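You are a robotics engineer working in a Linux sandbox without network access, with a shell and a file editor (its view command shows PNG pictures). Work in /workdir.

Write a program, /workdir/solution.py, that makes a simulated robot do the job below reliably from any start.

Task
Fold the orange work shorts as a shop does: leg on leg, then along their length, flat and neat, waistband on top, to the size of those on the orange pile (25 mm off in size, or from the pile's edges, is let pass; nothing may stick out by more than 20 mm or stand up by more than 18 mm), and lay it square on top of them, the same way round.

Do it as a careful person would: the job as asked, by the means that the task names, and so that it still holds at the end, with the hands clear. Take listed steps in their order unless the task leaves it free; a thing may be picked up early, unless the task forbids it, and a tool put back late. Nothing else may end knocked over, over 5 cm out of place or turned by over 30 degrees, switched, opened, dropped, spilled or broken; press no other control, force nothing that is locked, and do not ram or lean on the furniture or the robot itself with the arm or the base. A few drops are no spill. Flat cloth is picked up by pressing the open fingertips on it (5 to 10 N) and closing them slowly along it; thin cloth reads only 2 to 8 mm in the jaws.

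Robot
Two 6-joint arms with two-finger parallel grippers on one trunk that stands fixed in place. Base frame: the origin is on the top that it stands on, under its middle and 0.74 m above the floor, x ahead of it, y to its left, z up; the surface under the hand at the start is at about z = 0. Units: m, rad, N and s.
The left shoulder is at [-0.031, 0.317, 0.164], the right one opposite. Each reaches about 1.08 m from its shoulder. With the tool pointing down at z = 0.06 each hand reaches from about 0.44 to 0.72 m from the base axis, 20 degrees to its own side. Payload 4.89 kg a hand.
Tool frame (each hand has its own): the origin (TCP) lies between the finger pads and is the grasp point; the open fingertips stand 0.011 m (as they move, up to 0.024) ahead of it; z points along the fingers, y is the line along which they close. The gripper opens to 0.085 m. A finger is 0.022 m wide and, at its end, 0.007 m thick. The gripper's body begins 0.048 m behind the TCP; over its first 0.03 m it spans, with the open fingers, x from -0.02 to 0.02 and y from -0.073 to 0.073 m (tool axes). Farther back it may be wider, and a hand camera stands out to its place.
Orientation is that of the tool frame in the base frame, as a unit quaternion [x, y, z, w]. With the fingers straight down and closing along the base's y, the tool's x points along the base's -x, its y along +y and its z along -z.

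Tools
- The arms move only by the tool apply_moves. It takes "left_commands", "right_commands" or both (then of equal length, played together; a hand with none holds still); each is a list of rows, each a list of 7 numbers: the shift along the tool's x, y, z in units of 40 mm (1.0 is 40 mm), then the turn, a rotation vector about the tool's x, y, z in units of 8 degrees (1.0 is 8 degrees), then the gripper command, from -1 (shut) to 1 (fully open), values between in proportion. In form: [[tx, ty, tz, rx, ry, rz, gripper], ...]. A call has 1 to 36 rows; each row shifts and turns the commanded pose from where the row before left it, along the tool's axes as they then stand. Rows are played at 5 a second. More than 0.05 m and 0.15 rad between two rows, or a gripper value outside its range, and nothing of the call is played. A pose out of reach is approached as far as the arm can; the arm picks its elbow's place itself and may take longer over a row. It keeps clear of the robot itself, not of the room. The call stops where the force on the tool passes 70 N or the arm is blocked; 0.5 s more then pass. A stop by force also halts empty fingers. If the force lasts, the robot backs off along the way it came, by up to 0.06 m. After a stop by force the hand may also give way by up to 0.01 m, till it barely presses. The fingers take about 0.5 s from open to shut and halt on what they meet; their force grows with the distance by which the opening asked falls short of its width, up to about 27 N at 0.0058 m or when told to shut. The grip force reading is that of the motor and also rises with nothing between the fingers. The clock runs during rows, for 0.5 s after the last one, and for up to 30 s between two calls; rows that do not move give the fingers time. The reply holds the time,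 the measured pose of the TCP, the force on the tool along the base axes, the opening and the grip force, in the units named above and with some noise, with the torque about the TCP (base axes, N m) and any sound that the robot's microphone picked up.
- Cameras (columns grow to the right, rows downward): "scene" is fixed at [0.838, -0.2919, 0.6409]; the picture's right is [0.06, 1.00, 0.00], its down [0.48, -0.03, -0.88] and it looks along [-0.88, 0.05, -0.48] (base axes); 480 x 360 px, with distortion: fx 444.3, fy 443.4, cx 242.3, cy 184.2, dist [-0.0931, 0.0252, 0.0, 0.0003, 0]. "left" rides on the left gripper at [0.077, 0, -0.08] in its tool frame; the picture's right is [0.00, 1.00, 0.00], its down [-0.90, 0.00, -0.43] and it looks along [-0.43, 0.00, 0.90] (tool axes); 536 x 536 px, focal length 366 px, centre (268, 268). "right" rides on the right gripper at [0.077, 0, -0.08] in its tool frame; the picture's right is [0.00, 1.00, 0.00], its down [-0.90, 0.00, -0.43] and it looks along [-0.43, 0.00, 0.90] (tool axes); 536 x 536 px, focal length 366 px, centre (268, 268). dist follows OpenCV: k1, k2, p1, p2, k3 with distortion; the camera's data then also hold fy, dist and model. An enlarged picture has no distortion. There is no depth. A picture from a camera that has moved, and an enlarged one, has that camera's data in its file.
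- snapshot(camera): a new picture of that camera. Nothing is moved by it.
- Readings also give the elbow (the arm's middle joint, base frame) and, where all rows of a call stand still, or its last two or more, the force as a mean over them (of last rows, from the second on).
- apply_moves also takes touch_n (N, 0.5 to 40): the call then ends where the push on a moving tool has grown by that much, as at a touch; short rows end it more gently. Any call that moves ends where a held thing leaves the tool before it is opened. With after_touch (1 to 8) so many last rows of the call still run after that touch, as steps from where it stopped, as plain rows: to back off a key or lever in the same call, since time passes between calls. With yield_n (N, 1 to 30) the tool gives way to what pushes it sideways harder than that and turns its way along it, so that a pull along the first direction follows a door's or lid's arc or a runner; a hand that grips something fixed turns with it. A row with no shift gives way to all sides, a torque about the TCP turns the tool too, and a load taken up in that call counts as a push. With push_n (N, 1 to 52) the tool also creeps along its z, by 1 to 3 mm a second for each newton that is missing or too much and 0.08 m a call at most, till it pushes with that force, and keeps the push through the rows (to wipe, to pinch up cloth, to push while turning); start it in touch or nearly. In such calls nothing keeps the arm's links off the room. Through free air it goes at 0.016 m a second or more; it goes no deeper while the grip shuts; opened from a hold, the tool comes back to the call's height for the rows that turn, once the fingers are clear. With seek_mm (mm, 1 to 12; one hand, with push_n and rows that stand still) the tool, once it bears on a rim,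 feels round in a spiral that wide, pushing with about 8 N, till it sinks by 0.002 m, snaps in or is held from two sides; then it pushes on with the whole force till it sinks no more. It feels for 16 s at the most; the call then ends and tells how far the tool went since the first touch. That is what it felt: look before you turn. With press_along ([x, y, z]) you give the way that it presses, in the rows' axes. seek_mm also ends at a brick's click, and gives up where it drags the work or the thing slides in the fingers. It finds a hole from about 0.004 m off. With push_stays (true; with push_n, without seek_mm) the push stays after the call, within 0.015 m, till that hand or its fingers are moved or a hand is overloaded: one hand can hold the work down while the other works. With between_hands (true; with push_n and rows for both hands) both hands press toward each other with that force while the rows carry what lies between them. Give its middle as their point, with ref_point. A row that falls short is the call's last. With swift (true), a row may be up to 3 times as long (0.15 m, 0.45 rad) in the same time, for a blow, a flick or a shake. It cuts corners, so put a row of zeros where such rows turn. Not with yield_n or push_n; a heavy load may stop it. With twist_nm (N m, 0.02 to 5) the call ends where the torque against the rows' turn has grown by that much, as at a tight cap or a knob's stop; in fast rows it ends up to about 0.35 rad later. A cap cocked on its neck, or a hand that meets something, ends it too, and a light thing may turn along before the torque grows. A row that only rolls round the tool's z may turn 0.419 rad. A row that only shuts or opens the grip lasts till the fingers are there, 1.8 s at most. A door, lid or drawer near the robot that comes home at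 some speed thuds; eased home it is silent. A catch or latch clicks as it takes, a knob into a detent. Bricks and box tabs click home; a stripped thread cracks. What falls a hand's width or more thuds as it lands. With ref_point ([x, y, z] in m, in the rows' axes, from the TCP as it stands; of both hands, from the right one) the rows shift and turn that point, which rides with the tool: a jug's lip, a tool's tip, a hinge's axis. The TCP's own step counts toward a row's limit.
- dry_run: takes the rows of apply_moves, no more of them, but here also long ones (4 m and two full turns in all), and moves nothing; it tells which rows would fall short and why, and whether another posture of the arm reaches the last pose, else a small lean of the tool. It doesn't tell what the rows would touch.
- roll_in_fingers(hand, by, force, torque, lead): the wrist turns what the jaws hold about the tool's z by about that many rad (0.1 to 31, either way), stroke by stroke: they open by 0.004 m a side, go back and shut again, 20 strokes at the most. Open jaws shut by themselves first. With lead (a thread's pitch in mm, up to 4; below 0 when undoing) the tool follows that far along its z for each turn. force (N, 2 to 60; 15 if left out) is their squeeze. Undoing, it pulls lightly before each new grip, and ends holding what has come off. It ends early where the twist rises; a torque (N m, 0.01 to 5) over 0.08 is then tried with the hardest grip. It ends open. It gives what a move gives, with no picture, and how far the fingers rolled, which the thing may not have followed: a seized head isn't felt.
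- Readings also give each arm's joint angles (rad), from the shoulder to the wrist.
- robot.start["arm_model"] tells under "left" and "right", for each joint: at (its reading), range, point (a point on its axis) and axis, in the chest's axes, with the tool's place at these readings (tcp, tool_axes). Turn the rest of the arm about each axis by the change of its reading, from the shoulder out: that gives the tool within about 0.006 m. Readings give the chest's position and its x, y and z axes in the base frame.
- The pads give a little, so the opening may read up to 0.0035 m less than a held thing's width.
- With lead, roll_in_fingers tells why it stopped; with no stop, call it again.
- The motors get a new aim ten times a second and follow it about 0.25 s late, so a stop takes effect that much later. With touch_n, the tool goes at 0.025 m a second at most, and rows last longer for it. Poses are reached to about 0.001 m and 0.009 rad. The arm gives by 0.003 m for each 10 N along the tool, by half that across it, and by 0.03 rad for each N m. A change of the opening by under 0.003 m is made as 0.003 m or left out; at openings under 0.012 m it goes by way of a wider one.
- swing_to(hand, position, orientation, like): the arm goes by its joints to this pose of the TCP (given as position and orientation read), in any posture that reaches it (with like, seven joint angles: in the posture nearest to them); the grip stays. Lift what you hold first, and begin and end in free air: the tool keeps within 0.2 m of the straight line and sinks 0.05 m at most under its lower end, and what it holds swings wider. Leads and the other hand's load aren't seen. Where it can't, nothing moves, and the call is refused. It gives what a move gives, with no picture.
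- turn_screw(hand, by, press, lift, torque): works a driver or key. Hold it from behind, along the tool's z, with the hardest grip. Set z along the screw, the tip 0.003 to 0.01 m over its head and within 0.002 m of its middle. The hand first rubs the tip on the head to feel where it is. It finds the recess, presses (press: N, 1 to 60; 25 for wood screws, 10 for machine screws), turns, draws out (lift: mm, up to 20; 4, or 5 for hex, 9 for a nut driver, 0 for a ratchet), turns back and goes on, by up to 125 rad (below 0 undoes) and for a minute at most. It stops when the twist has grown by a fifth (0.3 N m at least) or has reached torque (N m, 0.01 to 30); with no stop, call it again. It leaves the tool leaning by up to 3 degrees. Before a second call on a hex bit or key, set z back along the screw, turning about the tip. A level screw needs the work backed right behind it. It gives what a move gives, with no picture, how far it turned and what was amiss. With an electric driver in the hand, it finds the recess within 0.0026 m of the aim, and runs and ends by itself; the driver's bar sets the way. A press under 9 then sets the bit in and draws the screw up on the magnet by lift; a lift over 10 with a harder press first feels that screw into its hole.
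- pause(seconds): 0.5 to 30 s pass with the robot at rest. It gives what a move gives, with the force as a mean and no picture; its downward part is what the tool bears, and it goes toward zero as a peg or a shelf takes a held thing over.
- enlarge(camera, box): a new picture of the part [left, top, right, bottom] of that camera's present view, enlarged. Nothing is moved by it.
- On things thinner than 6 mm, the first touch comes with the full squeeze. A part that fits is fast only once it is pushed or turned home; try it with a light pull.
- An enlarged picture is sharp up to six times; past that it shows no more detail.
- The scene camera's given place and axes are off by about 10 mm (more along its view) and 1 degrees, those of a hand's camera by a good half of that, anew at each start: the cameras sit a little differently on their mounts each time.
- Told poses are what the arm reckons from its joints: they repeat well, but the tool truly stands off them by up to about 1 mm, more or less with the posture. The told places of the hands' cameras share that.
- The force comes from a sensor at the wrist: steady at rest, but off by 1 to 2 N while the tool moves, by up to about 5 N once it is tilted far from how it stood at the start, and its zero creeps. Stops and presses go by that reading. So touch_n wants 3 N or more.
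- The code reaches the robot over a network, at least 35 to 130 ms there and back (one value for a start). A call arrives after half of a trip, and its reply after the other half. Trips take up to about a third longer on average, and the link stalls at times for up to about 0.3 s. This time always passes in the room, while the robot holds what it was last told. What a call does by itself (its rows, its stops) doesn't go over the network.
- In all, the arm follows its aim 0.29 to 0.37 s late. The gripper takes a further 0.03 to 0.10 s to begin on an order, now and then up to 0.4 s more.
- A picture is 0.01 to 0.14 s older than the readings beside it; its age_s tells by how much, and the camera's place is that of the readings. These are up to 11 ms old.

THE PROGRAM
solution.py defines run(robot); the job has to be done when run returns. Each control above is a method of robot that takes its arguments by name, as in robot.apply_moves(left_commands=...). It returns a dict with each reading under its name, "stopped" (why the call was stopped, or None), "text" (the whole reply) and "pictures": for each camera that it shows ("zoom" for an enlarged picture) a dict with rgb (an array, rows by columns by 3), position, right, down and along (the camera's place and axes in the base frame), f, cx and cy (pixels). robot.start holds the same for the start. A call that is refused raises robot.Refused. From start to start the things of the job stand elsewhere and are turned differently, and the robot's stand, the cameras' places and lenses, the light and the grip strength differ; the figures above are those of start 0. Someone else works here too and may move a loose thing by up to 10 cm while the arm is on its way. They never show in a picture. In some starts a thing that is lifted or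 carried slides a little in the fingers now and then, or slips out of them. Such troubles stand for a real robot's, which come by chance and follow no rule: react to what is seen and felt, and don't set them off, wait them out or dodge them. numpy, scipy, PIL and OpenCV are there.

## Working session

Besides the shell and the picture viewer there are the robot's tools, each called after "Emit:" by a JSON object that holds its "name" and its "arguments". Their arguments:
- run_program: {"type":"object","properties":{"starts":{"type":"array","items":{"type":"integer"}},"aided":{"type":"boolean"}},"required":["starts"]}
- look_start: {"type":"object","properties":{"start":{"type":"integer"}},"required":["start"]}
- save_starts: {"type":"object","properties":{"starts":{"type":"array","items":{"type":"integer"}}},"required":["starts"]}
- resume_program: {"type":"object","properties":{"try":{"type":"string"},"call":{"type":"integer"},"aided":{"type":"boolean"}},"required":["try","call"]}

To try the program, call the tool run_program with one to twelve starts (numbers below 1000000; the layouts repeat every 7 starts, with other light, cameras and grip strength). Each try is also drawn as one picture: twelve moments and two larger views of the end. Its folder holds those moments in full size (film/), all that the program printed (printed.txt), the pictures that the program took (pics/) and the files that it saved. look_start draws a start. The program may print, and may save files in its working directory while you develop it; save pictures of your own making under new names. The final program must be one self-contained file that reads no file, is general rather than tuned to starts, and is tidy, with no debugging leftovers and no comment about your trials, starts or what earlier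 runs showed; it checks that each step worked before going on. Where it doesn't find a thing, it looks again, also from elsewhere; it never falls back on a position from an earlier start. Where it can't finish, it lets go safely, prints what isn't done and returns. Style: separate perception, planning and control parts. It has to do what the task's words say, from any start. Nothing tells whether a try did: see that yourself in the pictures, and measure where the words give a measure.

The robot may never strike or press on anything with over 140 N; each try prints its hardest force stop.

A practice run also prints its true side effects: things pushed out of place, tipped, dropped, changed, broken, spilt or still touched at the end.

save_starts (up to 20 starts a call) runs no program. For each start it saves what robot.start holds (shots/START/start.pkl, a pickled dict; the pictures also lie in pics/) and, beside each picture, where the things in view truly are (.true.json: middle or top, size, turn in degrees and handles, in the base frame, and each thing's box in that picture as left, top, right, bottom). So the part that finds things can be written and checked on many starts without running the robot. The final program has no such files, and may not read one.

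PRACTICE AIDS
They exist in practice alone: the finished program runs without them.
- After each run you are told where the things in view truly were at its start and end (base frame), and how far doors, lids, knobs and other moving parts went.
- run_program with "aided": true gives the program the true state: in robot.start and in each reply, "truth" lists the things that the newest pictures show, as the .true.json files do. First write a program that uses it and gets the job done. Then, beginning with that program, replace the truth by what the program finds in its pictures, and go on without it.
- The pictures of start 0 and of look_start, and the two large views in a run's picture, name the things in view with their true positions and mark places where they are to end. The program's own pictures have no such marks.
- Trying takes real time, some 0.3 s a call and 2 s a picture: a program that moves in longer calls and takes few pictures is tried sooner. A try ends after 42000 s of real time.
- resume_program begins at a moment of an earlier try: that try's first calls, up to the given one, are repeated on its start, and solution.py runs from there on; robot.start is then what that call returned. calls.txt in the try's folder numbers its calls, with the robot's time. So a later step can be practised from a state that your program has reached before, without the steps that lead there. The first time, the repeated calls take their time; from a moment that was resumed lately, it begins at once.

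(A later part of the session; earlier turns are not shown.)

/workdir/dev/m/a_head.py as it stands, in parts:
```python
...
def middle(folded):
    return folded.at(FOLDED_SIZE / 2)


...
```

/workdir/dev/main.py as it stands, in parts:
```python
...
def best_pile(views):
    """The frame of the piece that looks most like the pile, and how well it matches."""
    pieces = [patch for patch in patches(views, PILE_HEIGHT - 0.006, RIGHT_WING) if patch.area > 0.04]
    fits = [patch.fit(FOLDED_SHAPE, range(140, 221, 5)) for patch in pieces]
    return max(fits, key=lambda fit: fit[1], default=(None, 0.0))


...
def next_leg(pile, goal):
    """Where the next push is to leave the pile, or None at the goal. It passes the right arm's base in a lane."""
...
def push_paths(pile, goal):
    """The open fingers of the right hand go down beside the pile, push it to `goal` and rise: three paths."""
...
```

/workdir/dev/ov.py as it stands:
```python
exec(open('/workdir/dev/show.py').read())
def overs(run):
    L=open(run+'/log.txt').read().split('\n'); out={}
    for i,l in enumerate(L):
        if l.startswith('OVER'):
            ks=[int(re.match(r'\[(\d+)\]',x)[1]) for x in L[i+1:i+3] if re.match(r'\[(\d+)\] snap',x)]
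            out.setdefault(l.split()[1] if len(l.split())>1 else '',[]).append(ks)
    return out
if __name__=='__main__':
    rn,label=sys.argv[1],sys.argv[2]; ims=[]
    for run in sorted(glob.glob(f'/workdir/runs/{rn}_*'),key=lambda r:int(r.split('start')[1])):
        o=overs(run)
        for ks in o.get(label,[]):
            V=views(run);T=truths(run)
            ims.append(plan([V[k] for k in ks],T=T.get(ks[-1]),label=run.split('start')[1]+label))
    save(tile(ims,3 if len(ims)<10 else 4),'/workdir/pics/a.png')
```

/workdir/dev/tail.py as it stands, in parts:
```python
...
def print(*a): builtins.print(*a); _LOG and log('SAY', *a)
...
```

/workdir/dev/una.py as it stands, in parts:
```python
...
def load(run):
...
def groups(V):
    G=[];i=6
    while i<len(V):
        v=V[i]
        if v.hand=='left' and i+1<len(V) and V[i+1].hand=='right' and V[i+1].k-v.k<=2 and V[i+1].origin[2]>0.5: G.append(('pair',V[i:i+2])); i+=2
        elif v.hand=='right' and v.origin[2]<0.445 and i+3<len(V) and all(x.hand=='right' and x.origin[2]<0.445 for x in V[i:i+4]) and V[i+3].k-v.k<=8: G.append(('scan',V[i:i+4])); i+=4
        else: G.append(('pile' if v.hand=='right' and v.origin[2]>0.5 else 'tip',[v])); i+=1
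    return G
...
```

Emit:
{"name": "run_program", "arguments": {"starts": [180,181,182,183,184,185,186,187,188,189,190,191]}}

```text
start 180: the program ran to its end; ended at 368 s after 174 calls; force stops 0; side effects: ws pile was pushed out of place; picture: runs/025_start180/film.png
truly, at the start (base frame, m): orange work shorts middle [0.077, -0.173, 0.03], its own corners (two of the hem, then the upper outer ends) [[0.02, -0.175, 0.001], [0.109, -0.068, 0.002], [0.053, -0.143, 0.029], [0.187, -0.122, 0.002]], the middle of its top edge [0.156, -0.108, 0.002], 22% lying open
truly, at the end (base frame, m): orange work shorts middle [0.325, -0.637, 0.042], its own corners (two of the hem, then the upper outer ends) [[0.363, -0.779, 0.034], [0.42, -0.81, 0.025], [0.466, -0.68, 0.042], [0.468, -0.659, 0.049]], the middle of its top edge [0.466, -0.503, 0.035], 32% lying open
Not done: the pile is not back in its place, because the pile does not go where it is pushed.

start 181: the program ran to its end; ended at 278 s after 129 calls; force stops 0; side effects: none; picture: runs/025_start181/film.png
truly, at the start (base frame, m): orange work shorts middle [0.077, -0.173, 0.03], its own corners (two of the hem, then the upper outer ends) [[0.02, -0.175, 0.001], [0.109, -0.068, 0.002], [0.053, -0.143, 0.029], [0.187, -0.122, 0.002]], the middle of its top edge [0.156, -0.108, 0.002], 22% lying open
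truly, at the end (base frame, m): orange work shorts middle [0.067, -0.671, 0.041], its own corners (two of the hem, then the upper outer ends) [[0.165, -0.835, 0.036], [0.112, -0.809, 0.033], [0.21, -0.713, 0.046], [0.223, -0.683, 0.037]], the middle of its top edge [0.196, -0.534, 0.047], 32% lying open
The shorts lie folded on the pile.

start 182: the program ran to its end; ended at 298 s after 140 calls; force stops 0; side effects: none; picture: runs/025_start182/film.png
truly, at the start (base frame, m): orange work shorts middle [0.077, -0.173, 0.03], its own corners (two of the hem, then the upper outer ends) [[0.02, -0.175, 0.001], [0.109, -0.068, 0.002], [0.053, -0.143, 0.029], [0.187, -0.122, 0.002]], the middle of its top edge [0.156, -0.108, 0.002], 22% lying open; folded orange shorts middle [0.207, -0.687, 0.024], turned -84.0 degrees; folded orange shorts middle [0.19, -0.699, 0.008], turned -86.0 degrees
truly, at the end (base frame, m): orange work shorts middle [0.2, -0.679, 0.041], its own corners (two of the hem, then the upper outer ends) [[0.261, -0.807, 0.034], [0.312, -0.824, 0.009], [0.353, -0.701, 0.034], [0.34, -0.674, 0.053]], the middle of its top edge [0.322, -0.527, 0.036], 32% lying open; folded orange shorts middle [0.209, -0.697, 0.024], turned -81.0 degrees
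The shorts lie folded on the pile.

start 183: the simulator could not run this start; take another

start 184: the program ran to its end; ended at 641 s after 302 calls; force stops 0; side effects: none; picture: runs/025_start184/film.png
truly, at the start (base frame, m): orange work shorts middle [0.077, -0.173, 0.03], its own corners (two of the hem, then the upper outer ends) [[0.02, -0.175, 0.001], [0.109, -0.068, 0.002], [0.053, -0.143, 0.029], [0.187, -0.122, 0.002]], the middle of its top edge [0.156, -0.108, 0.002], 22% lying open; folded orange shorts middle [0.135, -0.678, 0.024], turned -81.0 degrees; folded orange shorts middle [0.12, -0.688, 0.008], turned -84.0 degrees
truly, at the end (base frame, m): orange work shorts middle [0.131, -0.682, 0.042], its own corners (two of the hem, then the upper outer ends) [[0.213, -0.805, 0.033], [0.271, -0.811, 0.032], [0.271, -0.665, 0.042], [0.276, -0.686, 0.056]], the middle of its top edge [0.23, -0.513, 0.048], 31% lying open
Taking the job up again: the shorts do not lie square on the pile
The shorts lie folded on the pile.

start 185: the program ran to its end; ended at 1065 s after 467 calls; force stops 0; side effects: none; picture: runs/025_start185/film.png
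truly, at the start (base frame, m): orange work shorts middle [0.077, -0.173, 0.03], its own corners (two of the hem, then the upper outer ends) [[0.02, -0.175, 0.001], [0.109, -0.068, 0.002], [0.053, -0.143, 0.029], [0.187, -0.122, 0.002]], the middle of its top edge [0.156, -0.108, 0.002], 22% lying open
truly, at the end (base frame, m): orange work shorts middle [0.093, -0.702, 0.042], its own corners (two of the hem, then the upper outer ends) [[0.173, -0.863, 0.054], [0.114, -0.854, 0.033], [0.235, -0.75, 0.058], [0.247, -0.742, 0.043]], the middle of its top edge [0.239, -0.578, 0.044], 32% lying open
Taking the job up again: the shorts do not lie square on the pile
Taking the job up again: the folded shorts are not of the size of those on the pile
The shorts lie folded on the pile.

start 186: the program ran to its end; ended at 1146 s after 496 calls; force stops 0; side effects: none; picture: runs/025_start186/film.png
truly, at the start (base frame, m): orange work shorts middle [0.077, -0.173, 0.03], its own corners (two of the hem, then the upper outer ends) [[0.02, -0.175, 0.001], [0.109, -0.068, 0.002], [0.053, -0.143, 0.029], [0.187, -0.122, 0.002]], the middle of its top edge [0.156, -0.108, 0.002], 22% lying open; folded orange shorts middle [0.206, -0.673, 0.024], turned -77.0 degrees; folded orange shorts middle [0.192, -0.682, 0.008], turned -79.0 degrees
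truly, at the end (base frame, m): orange work shorts middle [0.191, -0.67, 0.042], its own corners (two of the hem, then the upper outer ends) [[0.248, -0.803, 0.034], [0.323, -0.793, 0.04], [0.336, -0.66, 0.043], [0.342, -0.673, 0.05]], the middle of its top edge [0.298, -0.499, 0.042], 30% lying open; folded orange shorts middle [0.213, -0.692, 0.024], turned -75.0 degrees
Taking the job up again: the folded shorts are not of the size of those on the pile
Taking the job up again: stopped in row 7 (right hand): the held thing left the tool; the commanded pose is now the measured one
Taking the job up again: a ply slid out of the fingers
The shorts lie folded on the pile.

start 187: the program ran to its end; ended at 299 s after 141 calls; force stops 0; side effects: ws pile was pushed out of place; picture: runs/025_start187/film.png
truly, at the start (base frame, m): orange work shorts middle [0.077, -0.173, 0.03], its own corners (two of the hem, then the upper outer ends) [[0.02, -0.175, 0.001], [0.109, -0.068, 0.002], [0.053, -0.143, 0.029], [0.187, -0.122, 0.002]], the middle of its top edge [0.156, -0.108, 0.002], 22% lying open; folded orange shorts middle [0.132, -0.688, 0.024], turned -77.0 degrees
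truly, at the end (base frame, m): orange work shorts middle [0.328, -0.63, 0.041], its own corners (two of the hem, then the upper outer ends) [[0.364, -0.769, 0.035], [0.415, -0.813, 0.027], [0.477, -0.67, 0.036], [0.467, -0.673, 0.05]], the middle of its top edge [0.482, -0.497, 0.045], 33% lying open
Not done: the pile is not back in its place, because the pile does not go where it is pushed.

start 188: the program ran to its end; ended at 252 s after 124 calls; force stops 0; side effects: none; picture: runs/025_start188/film.png
truly, at the start (base frame, m): orange work shorts middle [0.077, -0.173, 0.03], its own corners (two of the hem, then the upper outer ends) [[0.02, -0.175, 0.001], [0.109, -0.068, 0.002], [0.053, -0.143, 0.029], [0.187, -0.122, 0.002]], the middle of its top edge [0.156, -0.108, 0.002], 22% lying open
truly, at the end (base frame, m): orange work shorts middle [0.073, -0.671, 0.042], its own corners (two of the hem, then the upper outer ends) [[0.149, -0.813, 0.035], [0.198, -0.809, 0.03], [0.224, -0.686, 0.039], [0.225, -0.69, 0.056]], the middle of its top edge [0.196, -0.516, 0.047], 32% lying open
The shorts lie folded on the pile.

start 189: the program ran to its end; ended at 1270 s after 548 calls; force stops 0; side effects: none; picture: runs/025_start189/film.png
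truly, at the start (base frame, m): orange work shorts middle [0.077, -0.173, 0.03], its own corners (two of the hem, then the upper outer ends) [[0.02, -0.175, 0.001], [0.109, -0.068, 0.002], [0.053, -0.143, 0.029], [0.187, -0.122, 0.002]], the middle of its top edge [0.156, -0.108, 0.002], 22% lying open; folded orange shorts middle [0.207, -0.688, 0.024], turned -84.0 degrees; folded orange shorts middle [0.19, -0.699, 0.008], turned -86.0 degrees
truly, at the end (base frame, m): orange work shorts middle [0.201, -0.666, 0.042], its own corners (two of the hem, then the upper outer ends) [[0.281, -0.813, 0.04], [0.339, -0.779, 0.03], [0.354, -0.653, 0.032], [0.351, -0.694, 0.042]], the middle of its top edge [0.309, -0.518, 0.047], 32% lying open; folded orange shorts middle [0.216, -0.691, 0.024], turned -75.0 degrees
Taking the job up again: the folded shorts are not of the size of those on the pile
The shorts lie folded on the pile.

start 190: the program ran to its end; ended at 261 s after 122 calls; force stops 0; side effects: none; picture: runs/025_start190/film.png
truly, at the start (base frame, m): orange work shorts middle [0.077, -0.173, 0.03], its own corners (two of the hem, then the upper outer ends) [[0.02, -0.175, 0.001], [0.109, -0.068, 0.002], [0.053, -0.143, 0.029], [0.187, -0.122, 0.002]], the middle of its top edge [0.156, -0.108, 0.002], 22% lying open
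truly, at the end (base frame, m): orange work shorts middle [0.067, -0.657, 0.041], its own corners (two of the hem, then the upper outer ends) [[0.135, -0.793, 0.034], [0.183, -0.814, 0.027], [0.21, -0.688, 0.039], [0.205, -0.692, 0.055]], the middle of its top edge [0.203, -0.518, 0.048], 31% lying open
The shorts lie folded on the pile.

start 191: the program ran to its end; ended at 224 s after 103 calls; force stops 0; side effects: none; picture: runs/025_start191/film.png
truly, at the start (base frame, m): orange work shorts middle [0.077, -0.173, 0.03], its own corners (two of the hem, then the upper outer ends) [[0.02, -0.175, 0.001], [0.109, -0.068, 0.002], [0.053, -0.143, 0.029], [0.187, -0.122, 0.002]], the middle of its top edge [0.156, -0.108, 0.002], 22% lying open
truly, at the end (base frame, m): orange work shorts middle [0.132, -0.668, 0.041], its own corners (two of the hem, then the upper outer ends) [[0.206, -0.815, 0.034], [0.27, -0.793, 0.01], [0.283, -0.69, 0.038], [0.283, -0.678, 0.054]], the middle of its top edge [0.251, -0.513, 0.038], 33% lying open
The shorts lie folded on the pile.
```

```bash
cd /workdir && cp solution.py dev/old/solution_025.py && for s in 180 187; do echo == $s; tail -50 runs/025_start$s/calls.txt | tr '\n' ';'; echo; ls runs/025_start$s/pics | grep png | tail -14 | tr '\n' ' '; echo; done
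```

```text
== 180
125 279.1 s apply_moves;126 279.1 s snapshot;127 281.7 s apply_moves;128 289.6 s apply_moves;129 293.2 s apply_moves;130 295.3 s apply_moves;131 295.4 s snapshot;132 296.7 s apply_moves;133 296.7 s snapshot;134 298.0 s apply_moves;135 298.1 s snapshot;136 299.4 s apply_moves;137 299.4 s snapshot;138 302.9 s apply_moves;139 306.6 s apply_moves;140 311.1 s apply_moves;141 312.8 s apply_moves;142 312.8 s snapshot;143 315.5 s apply_moves;144 318.1 s apply_moves;145 319.8 s apply_moves;146 319.9 s snapshot;147 323.6 s apply_moves;148 326.1 s apply_moves;149 328.2 s apply_moves;150 328.3 s snapshot;151 330.9 s apply_moves;152 333.3 s apply_moves;153 335.0 s apply_moves;154 335.1 s snapshot;155 337.7 s apply_moves;156 340.0 s apply_moves;157 341.7 s apply_moves;158 341.8 s snapshot;159 344.4 s apply_moves;160 346.7 s apply_moves;161 348.4 s apply_moves;162 348.5 s snapshot;163 351.1 s apply_moves;164 353.4 s apply_moves;165 355.1 s apply_moves;166 355.2 s snapshot;167 357.8 s apply_moves;168 360.3 s apply_moves;169 361.9 s apply_moves;170 362.0 s snapshot;171 363.3 s apply_moves;172 364.4 s apply_moves;173 365.5 s apply_moves;174 368.4 s apply_moves;
155_right.png 157_right.png 163_right.png 165_right.png 167_right.png 169_right.png 175_right.png 179_right.png 184_right.png 188_right.png 193_right.png 197_right.png 201_right.png 206_right.png 
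== 187
92 205.8 s apply_moves;93 205.9 s snapshot;94 208.7 s apply_moves;95 216.6 s apply_moves;96 218.1 s apply_moves;97 220.2 s apply_moves;98 220.2 s snapshot;99 221.8 s apply_moves;100 221.8 s snapshot;101 223.3 s apply_moves;102 223.4 s snapshot;103 224.9 s apply_moves;104 225.0 s snapshot;105 228.1 s apply_moves;106 231.8 s apply_moves;107 236.4 s apply_moves;108 238.1 s apply_moves;109 238.2 s snapshot;110 241.1 s apply_moves;111 243.8 s apply_moves;112 245.9 s apply_moves;113 245.9 s snapshot;114 248.8 s apply_moves;115 251.6 s apply_moves;116 253.9 s apply_moves;117 254.0 s snapshot;118 256.8 s apply_moves;119 259.6 s apply_moves;120 261.7 s apply_moves;121 261.8 s snapshot;122 264.6 s apply_moves;123 267.3 s apply_moves;124 269.4 s apply_moves;125 269.5 s snapshot;126 272.4 s apply_moves;127 275.1 s apply_moves;128 277.2 s apply_moves;129 277.2 s snapshot;130 280.1 s apply_moves;131 282.9 s apply_moves;132 285.0 s apply_moves;133 285.1 s snapshot;134 287.9 s apply_moves;135 290.8 s apply_moves;136 292.9 s apply_moves;137 293.0 s snapshot;138 294.2 s apply_moves;139 295.4 s apply_moves;140 296.5 s apply_moves;141 299.4 s apply_moves;
115_right.png 117_right.png 124_right.png 126_right.png 128_right.png 130_right.png 136_right.png 141_right.png 145_right.png 150_right.png 154_right.png 159_right.png 163_right.png 168_right.png 
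```

View /workdir/runs/025_start180/film.png

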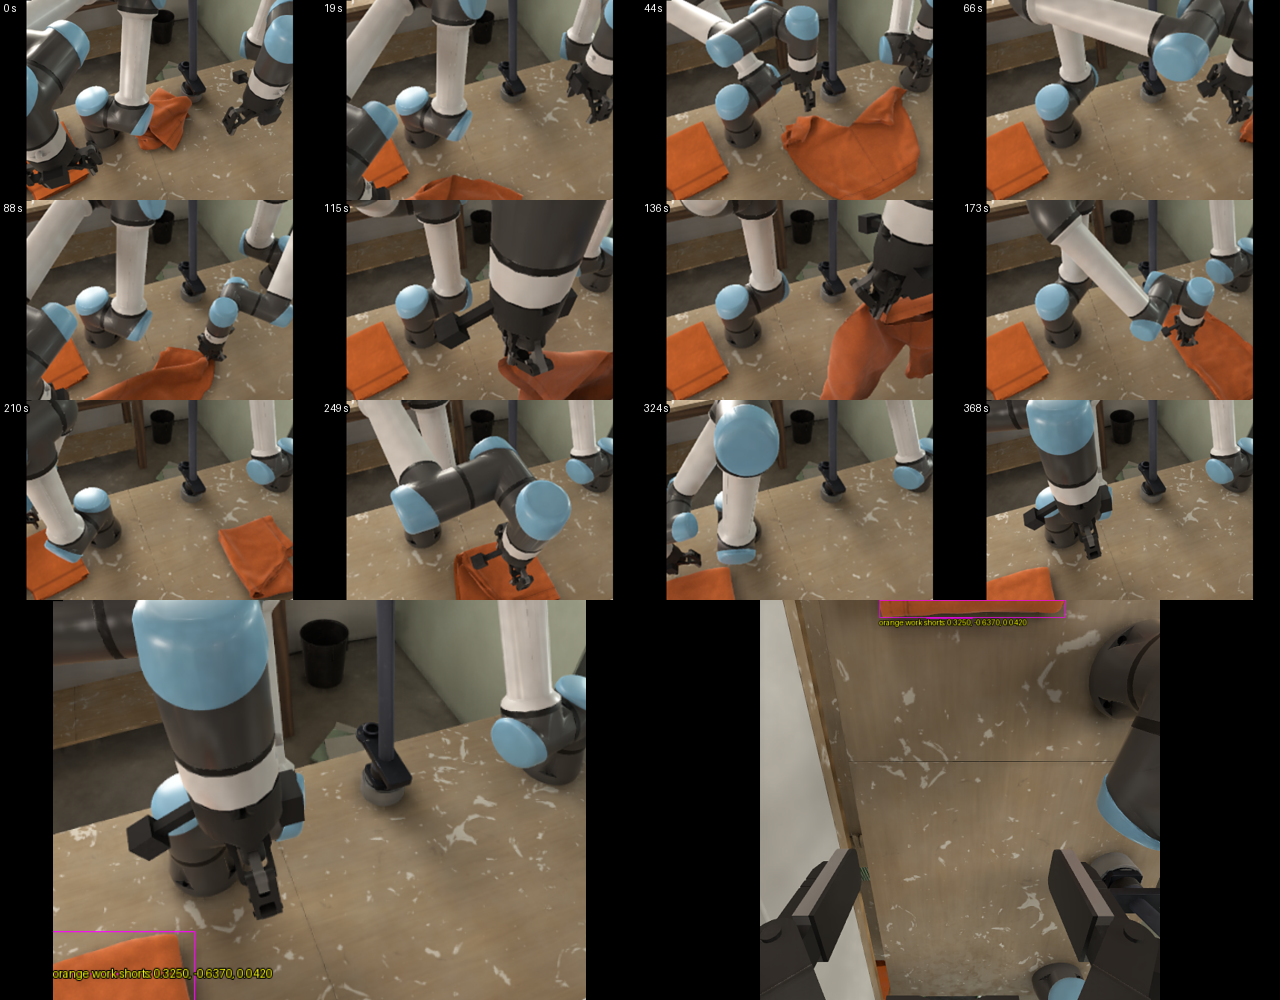

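```bash
cd /workdir && cat > dev/pp.py <<'E'
import sys; __name__='m'
exec(open('/workdir/dev/una.py').read())
for r in sys.argv[1:]:
    run=f'/workdir/runs/{r}'
    G=groups(load(run)); P=[g[1] for g in G if g[0]=='pile']
    home=None
    print('==',r)
    for vs in P[:3]+P[3:][-9:]:
        pile,m=best_pile(vs)
        if pile is None: print(vs[0].k,'none'); continue
        if home is None: home=pile
        leg=next_leg(pile,home)
        s=f'{vs[0].k} pile {middle(pile)} {pile.angle:.1f} match {m:.2f}'
        if leg is not None:
            d,p,u=push_paths(pile,leg); s+=f' leg {middle(leg)} down {d[-1]} end {p[-1]}'
        print(s)
E
python3 dev/pp.py 025_start180 025_start187 024_start173 025_start181 025_start188 025_start190; sed -n 1,200p dev/kin.py | head -120
```

```text
== 025_start180
119 pile [ 0.128 -0.686] 193.3 match 0.86
124 pile [ 0.352 -0.647] 184.4 match 0.96 leg [ 0.335 -0.662] down [ 0.521 -0.634  0.007  4.399  9.648 -0.307  0.085] end [ 0.485 -0.662  0.007  0.    -4.     0.     0.085]
129 pile [ 0.356 -0.204] 177.5 match 0.91 leg [ 0.335 -0.662] down [  0.364  -0.015   0.007 -92.53   -0.353  -7.992   0.085] end [  0.335  -0.492   0.007 -90.     -1.64   -7.792   0.085]
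175 pile [ 0.329 -0.654] 175.9 match 0.58 leg [ 0.335 -0.662] down [  0.342  -0.465   0.007 -94.061  -0.567  -7.98    0.085] end [  0.335  -0.492   0.007 -90.     -1.64   -7.792   0.085]
179 pile [ 0.328 -0.655] 176.5 match 0.58 leg [ 0.335 -0.662] down [ 0.158 -0.645  0.007 -3.522  0.584  9.311  0.085] end [ 0.185 -0.662  0.007  0.     2.231  4.032  0.085]
184 pile [ 0.331 -0.656] 177.7 match 0.60 leg [ 0.335 -0.662] down [  0.338  -0.466   0.007 -92.296  -1.373  -7.961   0.085] end [  0.335  -0.492   0.007 -90.     -1.64   -7.792   0.085]
188 pile [ 0.33  -0.655] 177.4 match 0.56 leg [ 0.335 -0.662] down [  0.339  -0.466   0.007 -92.566  -1.35   -7.962   0.085] end [  0.335  -0.492   0.007 -90.     -1.64   -7.792   0.085]
193 pile [ 0.33  -0.656] 177.8 match 0.58 leg [ 0.335 -0.662] down [  0.338  -0.466   0.007 -92.225  -1.513  -7.955   0.085] end [  0.335  -0.492   0.007 -90.     -1.64   -7.792   0.085]
197 pile [ 0.331 -0.655] 177.5 match 0.58 leg [ 0.335 -0.662] down [  0.339  -0.466   0.007 -92.52   -1.142  -7.968   0.085] end [  0.335  -0.492   0.007 -90.     -1.64   -7.792   0.085]
201 pile [ 0.331 -0.655] 177.6 match 0.59 leg [ 0.335 -0.662] down [  0.338  -0.466   0.007 -92.352  -1.364  -7.963   0.085] end [  0.335  -0.492   0.007 -90.     -1.64   -7.792   0.085]
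206 pile [ 0.331 -0.656] 177.6 match 0.60 leg [ 0.335 -0.662] down [  0.339  -0.466   0.007 -92.361  -1.338  -7.962   0.085] end [  0.335  -0.492   0.007 -90.     -1.64   -7.792   0.085]
== 025_start187
78 pile [ 0.129 -0.689] 193.5 match 0.86
83 pile [ 0.354 -0.65 ] 184.9 match 0.97 leg [ 0.335 -0.665] down [ 0.524 -0.635  0.007  4.894 10.62  -0.341  0.085] end [ 0.485 -0.665  0.007  0.    -4.     0.     0.085]
88 pile [ 0.359 -0.208] 180.1 match 0.92 leg [ 0.335 -0.665] down [  0.358  -0.019   0.007 -89.908   0.013  -8.      0.085] end [  0.335  -0.495   0.007 -90.     -1.569  -7.786   0.085]
136 pile [ 0.352 -0.649] 180.6 match 0.55 leg [ 0.335 -0.665] down [ 0.522 -0.647  0.007  0.565  9.833 -0.039  0.085] end [ 0.485 -0.665  0.007  0.    -4.     0.     0.085]
141 pile [ 0.35  -0.649] 180.6 match 0.53 leg [ 0.335 -0.665] down [ 0.52  -0.648  0.007  0.608  9.181 -0.042  0.085] end [ 0.485 -0.665  0.007  0.    -4.     0.     0.085]
145 pile [ 0.35  -0.651] 181.0 match 0.54 leg [ 0.335 -0.665] down [ 0.52  -0.648  0.007  0.979  8.996 -0.068  0.085] end [ 0.485 -0.665  0.007  0.    -4.     0.     0.085]
150 pile [ 0.35 -0.65] 181.0 match 0.53 leg [ 0.335 -0.665] down [ 0.52  -0.647  0.007  1.043  9.131 -0.073  0.085] end [ 0.485 -0.665  0.007  0.    -4.     0.     0.085]
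154 pile [ 0.351 -0.649] 180.5 match 0.53 leg [ 0.335 -0.665] down [ 0.521 -0.648  0.007  0.513  9.432 -0.036  0.085] end [ 0.485 -0.665  0.007  0.    -4.     0.     0.085]
159 pile [ 0.35  -0.649] 180.6 match 0.54 leg [ 0.335 -0.665] down [ 0.52  -0.648  0.007  0.569  9.197 -0.04   0.085] end [ 0.485 -0.665  0.007  0.    -4.     0.     0.085]
163 pile [ 0.35 -0.65] 180.8 match 0.54 leg [ 0.335 -0.665] down [ 0.52  -0.647  0.007  0.771  9.139 -0.054  0.085] end [ 0.485 -0.665  0.007  0.    -4.     0.     0.085]
168 pile [ 0.351 -0.651] 181.5 match 0.58 leg [ 0.335 -0.665] down [ 0.521 -0.646  0.007  1.503  9.352 -0.105  0.085] end [ 0.485 -0.665  0.007  0.    -4.     0.     0.085]
== 024_start173
85 pile [ 0.131 -0.687] 192.2 match 0.97
90 pile [ 0.353 -0.654] 184.7 match 0.97 leg [ 0.335 -0.665] down [ 0.523 -0.641  0.007  4.65  10.315 -0.324  0.085] end [ 0.485 -0.665  0.007  0.    -4.     0.     0.085]
95 pile [ 0.358 -0.219] 178.5 match 0.85 leg [ 0.335 -0.665] down [  0.363  -0.03    0.007 -91.495  -0.209  -7.997   0.085] end [  0.335  -0.495   0.007 -90.     -1.564  -7.786   0.085]
166 pile [ 0.331 -0.659] 179.4 match 0.64 leg [ 0.131 -0.687] down [ 0.501 -0.66   0.007 -0.575  0.569  0.04   0.085] end [ 0.278 -0.655  0.007 12.211 -3.909 -0.846  0.085]
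170 pile [ 0.139 -0.696] 192.6 match 0.72
== 025_start181
98 pile [ 0.074 -0.676] 182.3 match 0.81
103 pile [ 0.355 -0.651] 187.5 match 0.94 leg [ 0.074 -0.676] down [ 0.523 -0.629  0.007  7.517 10.396 -0.523  0.085] end [ 0.224 -0.67   0.007  2.287 -3.997 -0.16   0.085]
108 pile [ 0.355 -0.2  ] 180.9 match 0.91 leg [ 0.335 -0.67 ] down [  0.352  -0.011   0.007 -89.079   0.129  -7.999   0.085] end [  0.335  -0.501   0.007 -90.     -1.386  -7.782   0.085]
156 pile [ 0.346 -0.658] 182.8 match 0.60 leg [ 0.074 -0.676] down [ 0.516 -0.65   0.007  2.828  7.019 -0.197  0.085] end [ 0.224 -0.67   0.007  2.287 -3.997 -0.16   0.085]
160 pile [ 0.088 -0.686] 185.1 match 0.60
== 025_start188
80 pile [ 0.074 -0.678] 182.3 match 0.85
85 pile [ 0.353 -0.66 ] 186.9 match 0.98 leg [ 0.074 -0.678] down [ 0.522 -0.639  0.007  6.926  9.767 -0.482  0.085] end [ 0.224 -0.672  0.007  2.346 -3.997 -0.164  0.085]
90 pile [ 0.355 -0.224] 180.2 match 0.92 leg [ 0.335 -0.673] down [  0.354  -0.034   0.007 -89.85    0.021  -8.      0.085] end [  0.335  -0.504   0.007 -90.     -1.294  -7.784   0.085]
148 pile [ 0.332 -0.676] 178.7 match 0.60 leg [ 0.074 -0.678] down [ 0.502 -0.68   0.007 -1.328  1.069  0.093  0.085] end [ 0.224 -0.672  0.007  2.346 -3.997 -0.164  0.085]
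153 pile [ 0.09  -0.688] 189.5 match 0.62
== 025_start190
78 pile [ 0.078 -0.669] 180.6 match 0.82
83 pile [ 0.353 -0.65 ] 187.5 match 0.94 leg [ 0.078 -0.669] down [ 0.522 -0.628  0.007  7.501  9.851 -0.522  0.085] end [ 0.228 -0.667  0.007  0.581 -4.    -0.041  0.085]
88 pile [ 0.357 -0.208] 180.1 match 0.89 leg [ 0.335 -0.667] down [  0.357  -0.019   0.007 -89.92    0.011  -8.      0.085] end [  0.335  -0.498   0.007 -90.     -1.482  -7.783   0.085]
146 pile [ 0.338 -0.662] 178.1 match 0.53 leg [ 0.078 -0.669] down [ 0.508 -0.667  0.007 -1.864  3.619  0.13   0.085] end [ 0.228 -0.667  0.007  0.581 -4.    -0.041  0.085]
151 pile [ 0.088 -0.676] 184.0 match 0.51
class Chain:
    """Forward and inverse kinematics of one arm, from the robot's own arm model."""
    def __init__(s, start, hand):
        m=start['arm_model'][hand]; use=[0,1,3,4,5,6]
        C=np.array(start['chest axes'],float).T; o=np.array(start['chest position'],float)
        s.q0=np.array(m['at'])[use]; s.lim=np.array(m['range'])[use]
        s.pt=np.array(m['point'])[use]@C.T+o; s.ax=np.array(m['axis'])[use]@C.T
        s.ax/=np.linalg.norm(s.ax,axis=1)[:,None]
        s.tcp=C@m['tcp']+o; s.R0=Rot.from_matrix(C@np.array(m['tool_axes']).T).as_matrix()
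        s.K=[np.array([[0,-a[2],a[1]],[a[2],0,-a[0]],[-a[1],a[0],0]]) for a in s.ax]
    def fk(s,q):
        R=np.eye(3); t=np.zeros(3); P=[];A=[]
        for i in range(6):
            P.append(R@s.pt[i]+t); A.append(R@s.ax[i]); d=q[i]-s.q0[i]; K=s.K[i]
            r=np.eye(3)+np.sin(d)*K+(1-np.cos(d))*K@K
            t=t+R@(s.pt[i]-r@s.pt[i]); R=R@r
        return R@s.tcp+t, R@s.R0, np.array(P), np.array(A)
    def ik(s,p,R,q,n=30):
        q=np.array(q,float)
        for _ in range(n):
            x,Q,P,A=s.fk(q); e=np.r_[p-x,0.3*cv2.Rodrigues(R@Q.T)[0].ravel()]
            if np.linalg.norm(e)<3e-4: break
            J=np.vstack([np.cross(A,x-P).T,0.3*A.T])
            d=J.T@np.linalg.solve(J@J.T+1e-4*np.eye(6),e)
            q=np.clip(q+d*min(1,0.3/np.abs(d).max()),s.lim[:,0],s.lim[:,1])
        return q,np.linalg.norm(e)
    def balls(s,q):
        x,R,P,A=s.fk(q); out=[]
        def cap(a,b,r,n): out.extend(np.r_[a+(b-a)*t,r] for t in np.linspace(0,1,n))
        side=(P[1]-P[0])/np.linalg.norm(P[1]-P[0])
        cap(P[0]-[0,0,0.09],P[0],0.075,2); cap(P[0],P[1],0.05,3)
        cap(P[1],P[2],0.058,7); cap(P[2]+0.02*side,P[2]-0.131*side,0.065,3); cap(P[2]-0.131*side,P[3],0.048,8)
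        cap(P[3]-0.01*side,P[4],0.055,3); cap(P[4],P[5],0.055,3); cap(P[5]-0.01*R[:,2],x-0.13*R[:,2],0.052,3)
        for l in ([0,0,-0.1,0.04],[0,0,-0.055,0.025],[0,0,-0.01,0.013],[0.077,0,-0.09,0.03],[0,0.05,-0.05,0.025],[0,-0.05,-0.05,0.025]):
            out.append(np.r_[x+R@l[:3],l[3]])
        return np.array(out)
def joints(reading,h): return np.array(reading[h+'_joint angles'])[[0,1,3,4,5,6]]
def room_gap(B):
    B=B[5:]
    dx=np.maximum(0.58-B[:,0],B[:,0]-0.66).clip(0); dz=(B[:,2]-0.28).clip(0)
    return dict(wall=(np.hypot(dx,dz)-B[:,3]).min(), table=(B[:,2]-B[:,3]).min()+0.012, pole=(np.hypot(B[:,0],B[:,1])-0.018-B[:,3]).min(), bracket=(np.linalg.norm((np.abs(B[:,:3]-[-0.02,0,0.06])-[0.098,0.03,0.045]).clip(0),axis=1)-B[:,3]).min())
def pair_gap(B,C): return (np.linalg.norm(B[:,None,:3]-C[None,:,:3],axis=2)-B[:,None,3]-C[None,:,3]).min()
def self_gap(B): return pair_gap(B[:12],B[29:])
def who(B,C):
    D=np.linalg.norm(B[:,None,:3]-C[None,:,:3],axis=2)-B[:,None,3]-C[None,:,3]; i,j=np.unravel_index(D.argmin(),D.shape); return i,j,B[i].round(2),C[j].round(2),D.min().round(3)
_pg=pair_gap
def pair_gap(B,C):
    g=_pg(B,C)
    if g<0.035 and len(B)==len(C) and os.environ.get('WHO'): print('   who',*who(B,C))
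    return g
```

```bash
cd /workdir && cat dev/t11.py dev/scene.py dev/fake.py | cut -c1-260 | head -260
```

```text
import sys,pickle,os
exec(open('/workdir/solution.py').read()); Rot=Rotation
exec(open('/workdir/dev/kin.py').read())
_src=open('/workdir/dev/fake.py').read(); exec(_src[_src.index('class Fake'):].replace("print('   q',*(s.q[h].round(2) for h in cmd),'  !!!! '+str(bad) if bad else '')","bad={k:v for k,v in worst.items() if 'dq' not in k and v[0]<(float(os.environ.get('PG',0.0
r=Fake(0); r.state['text']=''; r.state['stopped']=None
for h in HANDS: r.start['pictures'].setdefault(h,r.start['pictures']['scene'])
mount_errors=lambda v:{h:np.zeros(6) for h in HANDS}; pickle.dump=lambda *a:0; zooms=lambda *a:0
E=lambda k,d:eval(os.environ.get(k,d))
HALF=np.r_[[(0,0)],SEAM,[(0.045,0.48),(0,0.29)]]
heap=np.array([(0,-0.25),(0.2,-0.2),(0.21,-0.07),(0,-0.1)])*(1,E('MIR','1'))
M=[[heap]]; PF=[folded_about(np.array(E('P','[0.207,-0.688]')),180+E('Y','6'))]; S=dict(lays=0,trails=0,fail=E('FAIL','0'))
def patches(views,z,grid=BETWEEN_ARMS):
    m=np.zeros(grid.x.shape,np.uint8)
    for p in (M[0] if grid is not RIGHT_WING else [PF[0].at(FOLDED_SHAPE)]): cv2.fillPoly(m,[grid.cells(p).round().astype(np.int32)],1)
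    return [Patch(m>0,grid)]
hook(None,'push_paths',lambda out,p,g:PF.__setitem__(0,folded_about(middle(g)+np.random.randn(2)*0.006,g.angle+np.random.randn()*4)))
def _trail(out,holder,xy,guess):
    s=SIDE[holder]; e=out[holder][-1]; LS=E('LS','[0.5]'); L=LS[S['trails']] if S['trails']<len(LS) else 0.705; y=s*max(0.03,abs(e[1])+0.5*e[2]-L); S['trails']+=1; x=E('TX','0.3')
    M[0]=[np.array([(x,y),(x+0.08,y+s*0.15),(0.4,s*0.48),(x-0.08,y+s*0.15)])]
hook(None,'trail_paths',_trail)
relief=lambda v,g,l:(0.05 if l[0]>0 else 0.005)+0.012*np.random.rand(*g.x.shape)*(np.abs(PF[0].own(np.stack([g.x,g.y],-1))-FOLDED_SIZE/2)<FOLDED_SIZE/2).all(-1)
_st=Hands.stretch; Hands.stretch=lambda s,most,force:_st(s,most-0.015 if most<0.5 else most,force)
def ov(*a,**k):
    label=k.get('lab') or LABELS.get(sys._getframe(2).f_code.co_name)
    if label=='HH' and M[0][0][:,1].min()>0.15: M[0]=[heap+(0.25,0.15)]; return
    if label=='HH': F=Frame((0.47,E('HY','0')),180+E('HA','0')); M[0]=[F.at(HALF),F.at(HALF*(-1,1))]
    if label=='flat':
        S['F']=F=Frame((0.1,E('FY','0')),E('FA','0')); h=HALF*((0.85,1) if E('RELAY','0') and S['lays']==0 else (1,1)); S['lays']+=1; M[0]=[F.at(h),F.at(HALF*(-1,1))]
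    if label=='half': M[0]=[S['F'].at(HALF*(1.03,1))]
    if label=='packet': M[0]=[FOLDING_PLACE.at([(0,0),(0.18,0),(0.2,0.07),(0.305,0.07),(0.275,0.272),(0,0.272)])]
    if label=='placed': M[0]=[PF[0].at(FOLDED_SHAPE*(1.3 if S['fail'] else 1,1))]; S['fail']=0
    if label=='placed': z=lambda p:np.c_[PF[0].at(p),np.zeros(len(p))].tolist(); R[0].truth=dict(own_corners=z([(0.29,0.1),(0.3,0.06),(0.18,0),(0.17,0)]),neck=z([(0,0)])[0],corners=z([(0,0),(0,0.26),(0.27,0.26),(0.3,0.06)]),top_z=0)
    if label=='after': M[0]=[heap*(1,E('MIR','1'))+(0.25,0.45)]
    LABEL[0]=label; log('OVER',label)
Eyes.overview=Eyes.overview.__closure__[[c for c in Eyes.overview.__code__.co_freevars].index('old')].cell_contents; hook(Eyes,'overview',before=ov)
hook(Eyes,'scan',before=lambda *a:ov(lab='placed'))
_v=variant
def variant(k):
    global PATIENCE
    _v(k); PATIENCE=900
run(r)
exec(open('/workdir/dev/ov.py').read().split("if __name__")[0])
rn=sys.argv[1]; labels=sys.argv[2].split(','); ims=[]
for run in sorted(glob.glob(f'/workdir/runs/{rn}_*'),key=lambda r:int(r.split('start')[1])):
    s=run.split('start')[1]
    if len(sys.argv)>3 and s not in sys.argv[3:]: continue
    fs=[f for f in sorted(glob.glob(run+'/pics/*zoom.json')) if json.load(open(f)).get('position',[0,0,0])[0]>0.7]
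    ls=[l.split()[1] for l in open(run+'/log.txt') if l.startswith('SCENE')]
    for f,l in zip(fs,ls):
        if l in labels:
            im=np.ascontiguousarray(cv2.imread(f[:-4]+'png')[...,::-1]); im=cv2.resize(im,(540,402)); cv2.putText(im,s+l,(3,14),0,0.5,(255,255,0),1); ims.append(im)
save(tile(ims,int(os.environ.get('C',4))),'/workdir/pics/a.png')
"""Kinematic stand-in for the robot: checks reach and clearance of a script without cloth."""
import sys,pickle,numpy as np,cv2
exec(open('/workdir/dev/lib.py').read()); exec(open('/workdir/dev/kin.py').read())
class Fake:
    class Refused(Exception): pass
    def __init__(s,start=0,reading=None):
        s.start=pickle.load(open(f'/workdir/shots/{start}/start.pkl','rb')); s.ch={h:Chain(s.start,h) for h in('left','right')}
        if reading: s.start.update(reading)
        s.q={h:joints(s.start,h) for h in s.ch}; s.state=dict(s.start); s.t=0; s.truth=None
    def apply_moves(s,left_commands=None,right_commands=None,**kw):
        cmd={h:c for h,c in(('left',left_commands),('right',right_commands)) if c}; n=len(next(iter(cmd.values())))
        pose={h:s.ch[h].fk(s.q[h])[:2] for h in cmd}; worst={}
        for k in range(n):
            for h in cmd:
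                r=np.array(cmd[h][k]); p,R=pose[h]; lim=3 if kw.get('swift') else 1
                assert np.linalg.norm(r[:3])*0.04<=0.05*lim and (np.linalg.norm(r[3:6])*np.radians(8)<=0.15*lim or np.abs(r[:5]).max()<1e-3),r
                pose[h]=(p+R@r[:3]*0.04,R@Rot.from_rotvec(r[3:6]*np.radians(8)).as_matrix())
                q,e=s.ch[h].ik(*pose[h],s.q[h]); dq=np.abs(q-s.q[h]).max(); s.q[h]=q
                B=s.ch[h].balls(q); g=room_gap(B); g['reach']=-e if e>0.002 else 1; g['self']=self_gap(B); g['dq']=0.35-dq if dq>0.35 else 1; g['sing']=abs(np.sin(q[4]))*0.15
                for a,b in g.items(): worst[h[0]+'.'+a]=min(worst.get(h[0]+'.'+a,(9,0)),(round(float(b),3),k))
                s.state[h+'_finger_gap']=round(0.0425*(r[6]+1),4)
            worst['pair']=min(worst.get('pair',(9,0)),(round(float(pair_gap(*(s.ch[h].balls(s.q[h]) for h in s.ch))),3),k))
        bad={k:v for k,v in worst.items() if v[0]<0.02}
        for h in s.ch:
            p,R=s.ch[h].fk(s.q[h])[:2]; s.state[h+'_position']=p.round(4).tolist(); s.state[h+'_orientation']=Rot.from_matrix(R).as_quat().tolist()
            s.state[h+'_joint angles']=np.insert(s.q[h],2,0).round(3).tolist()
        print('   q',*(s.q[h].round(2) for h in cmd),'  !!!! '+str(bad) if bad else '')
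        s.t+=n*0.2+0.5; s.state['time']=s.t; s.state['truth']=s.truth
        return dict(s.state)
    def snapshot(s,camera): return dict(s.start)
    def enlarge(s,camera,box): return dict(pictures=dict(zoom=s.start['pictures'][camera]))
    def pause(s,seconds): s.t+=seconds; return dict(s.state)
```

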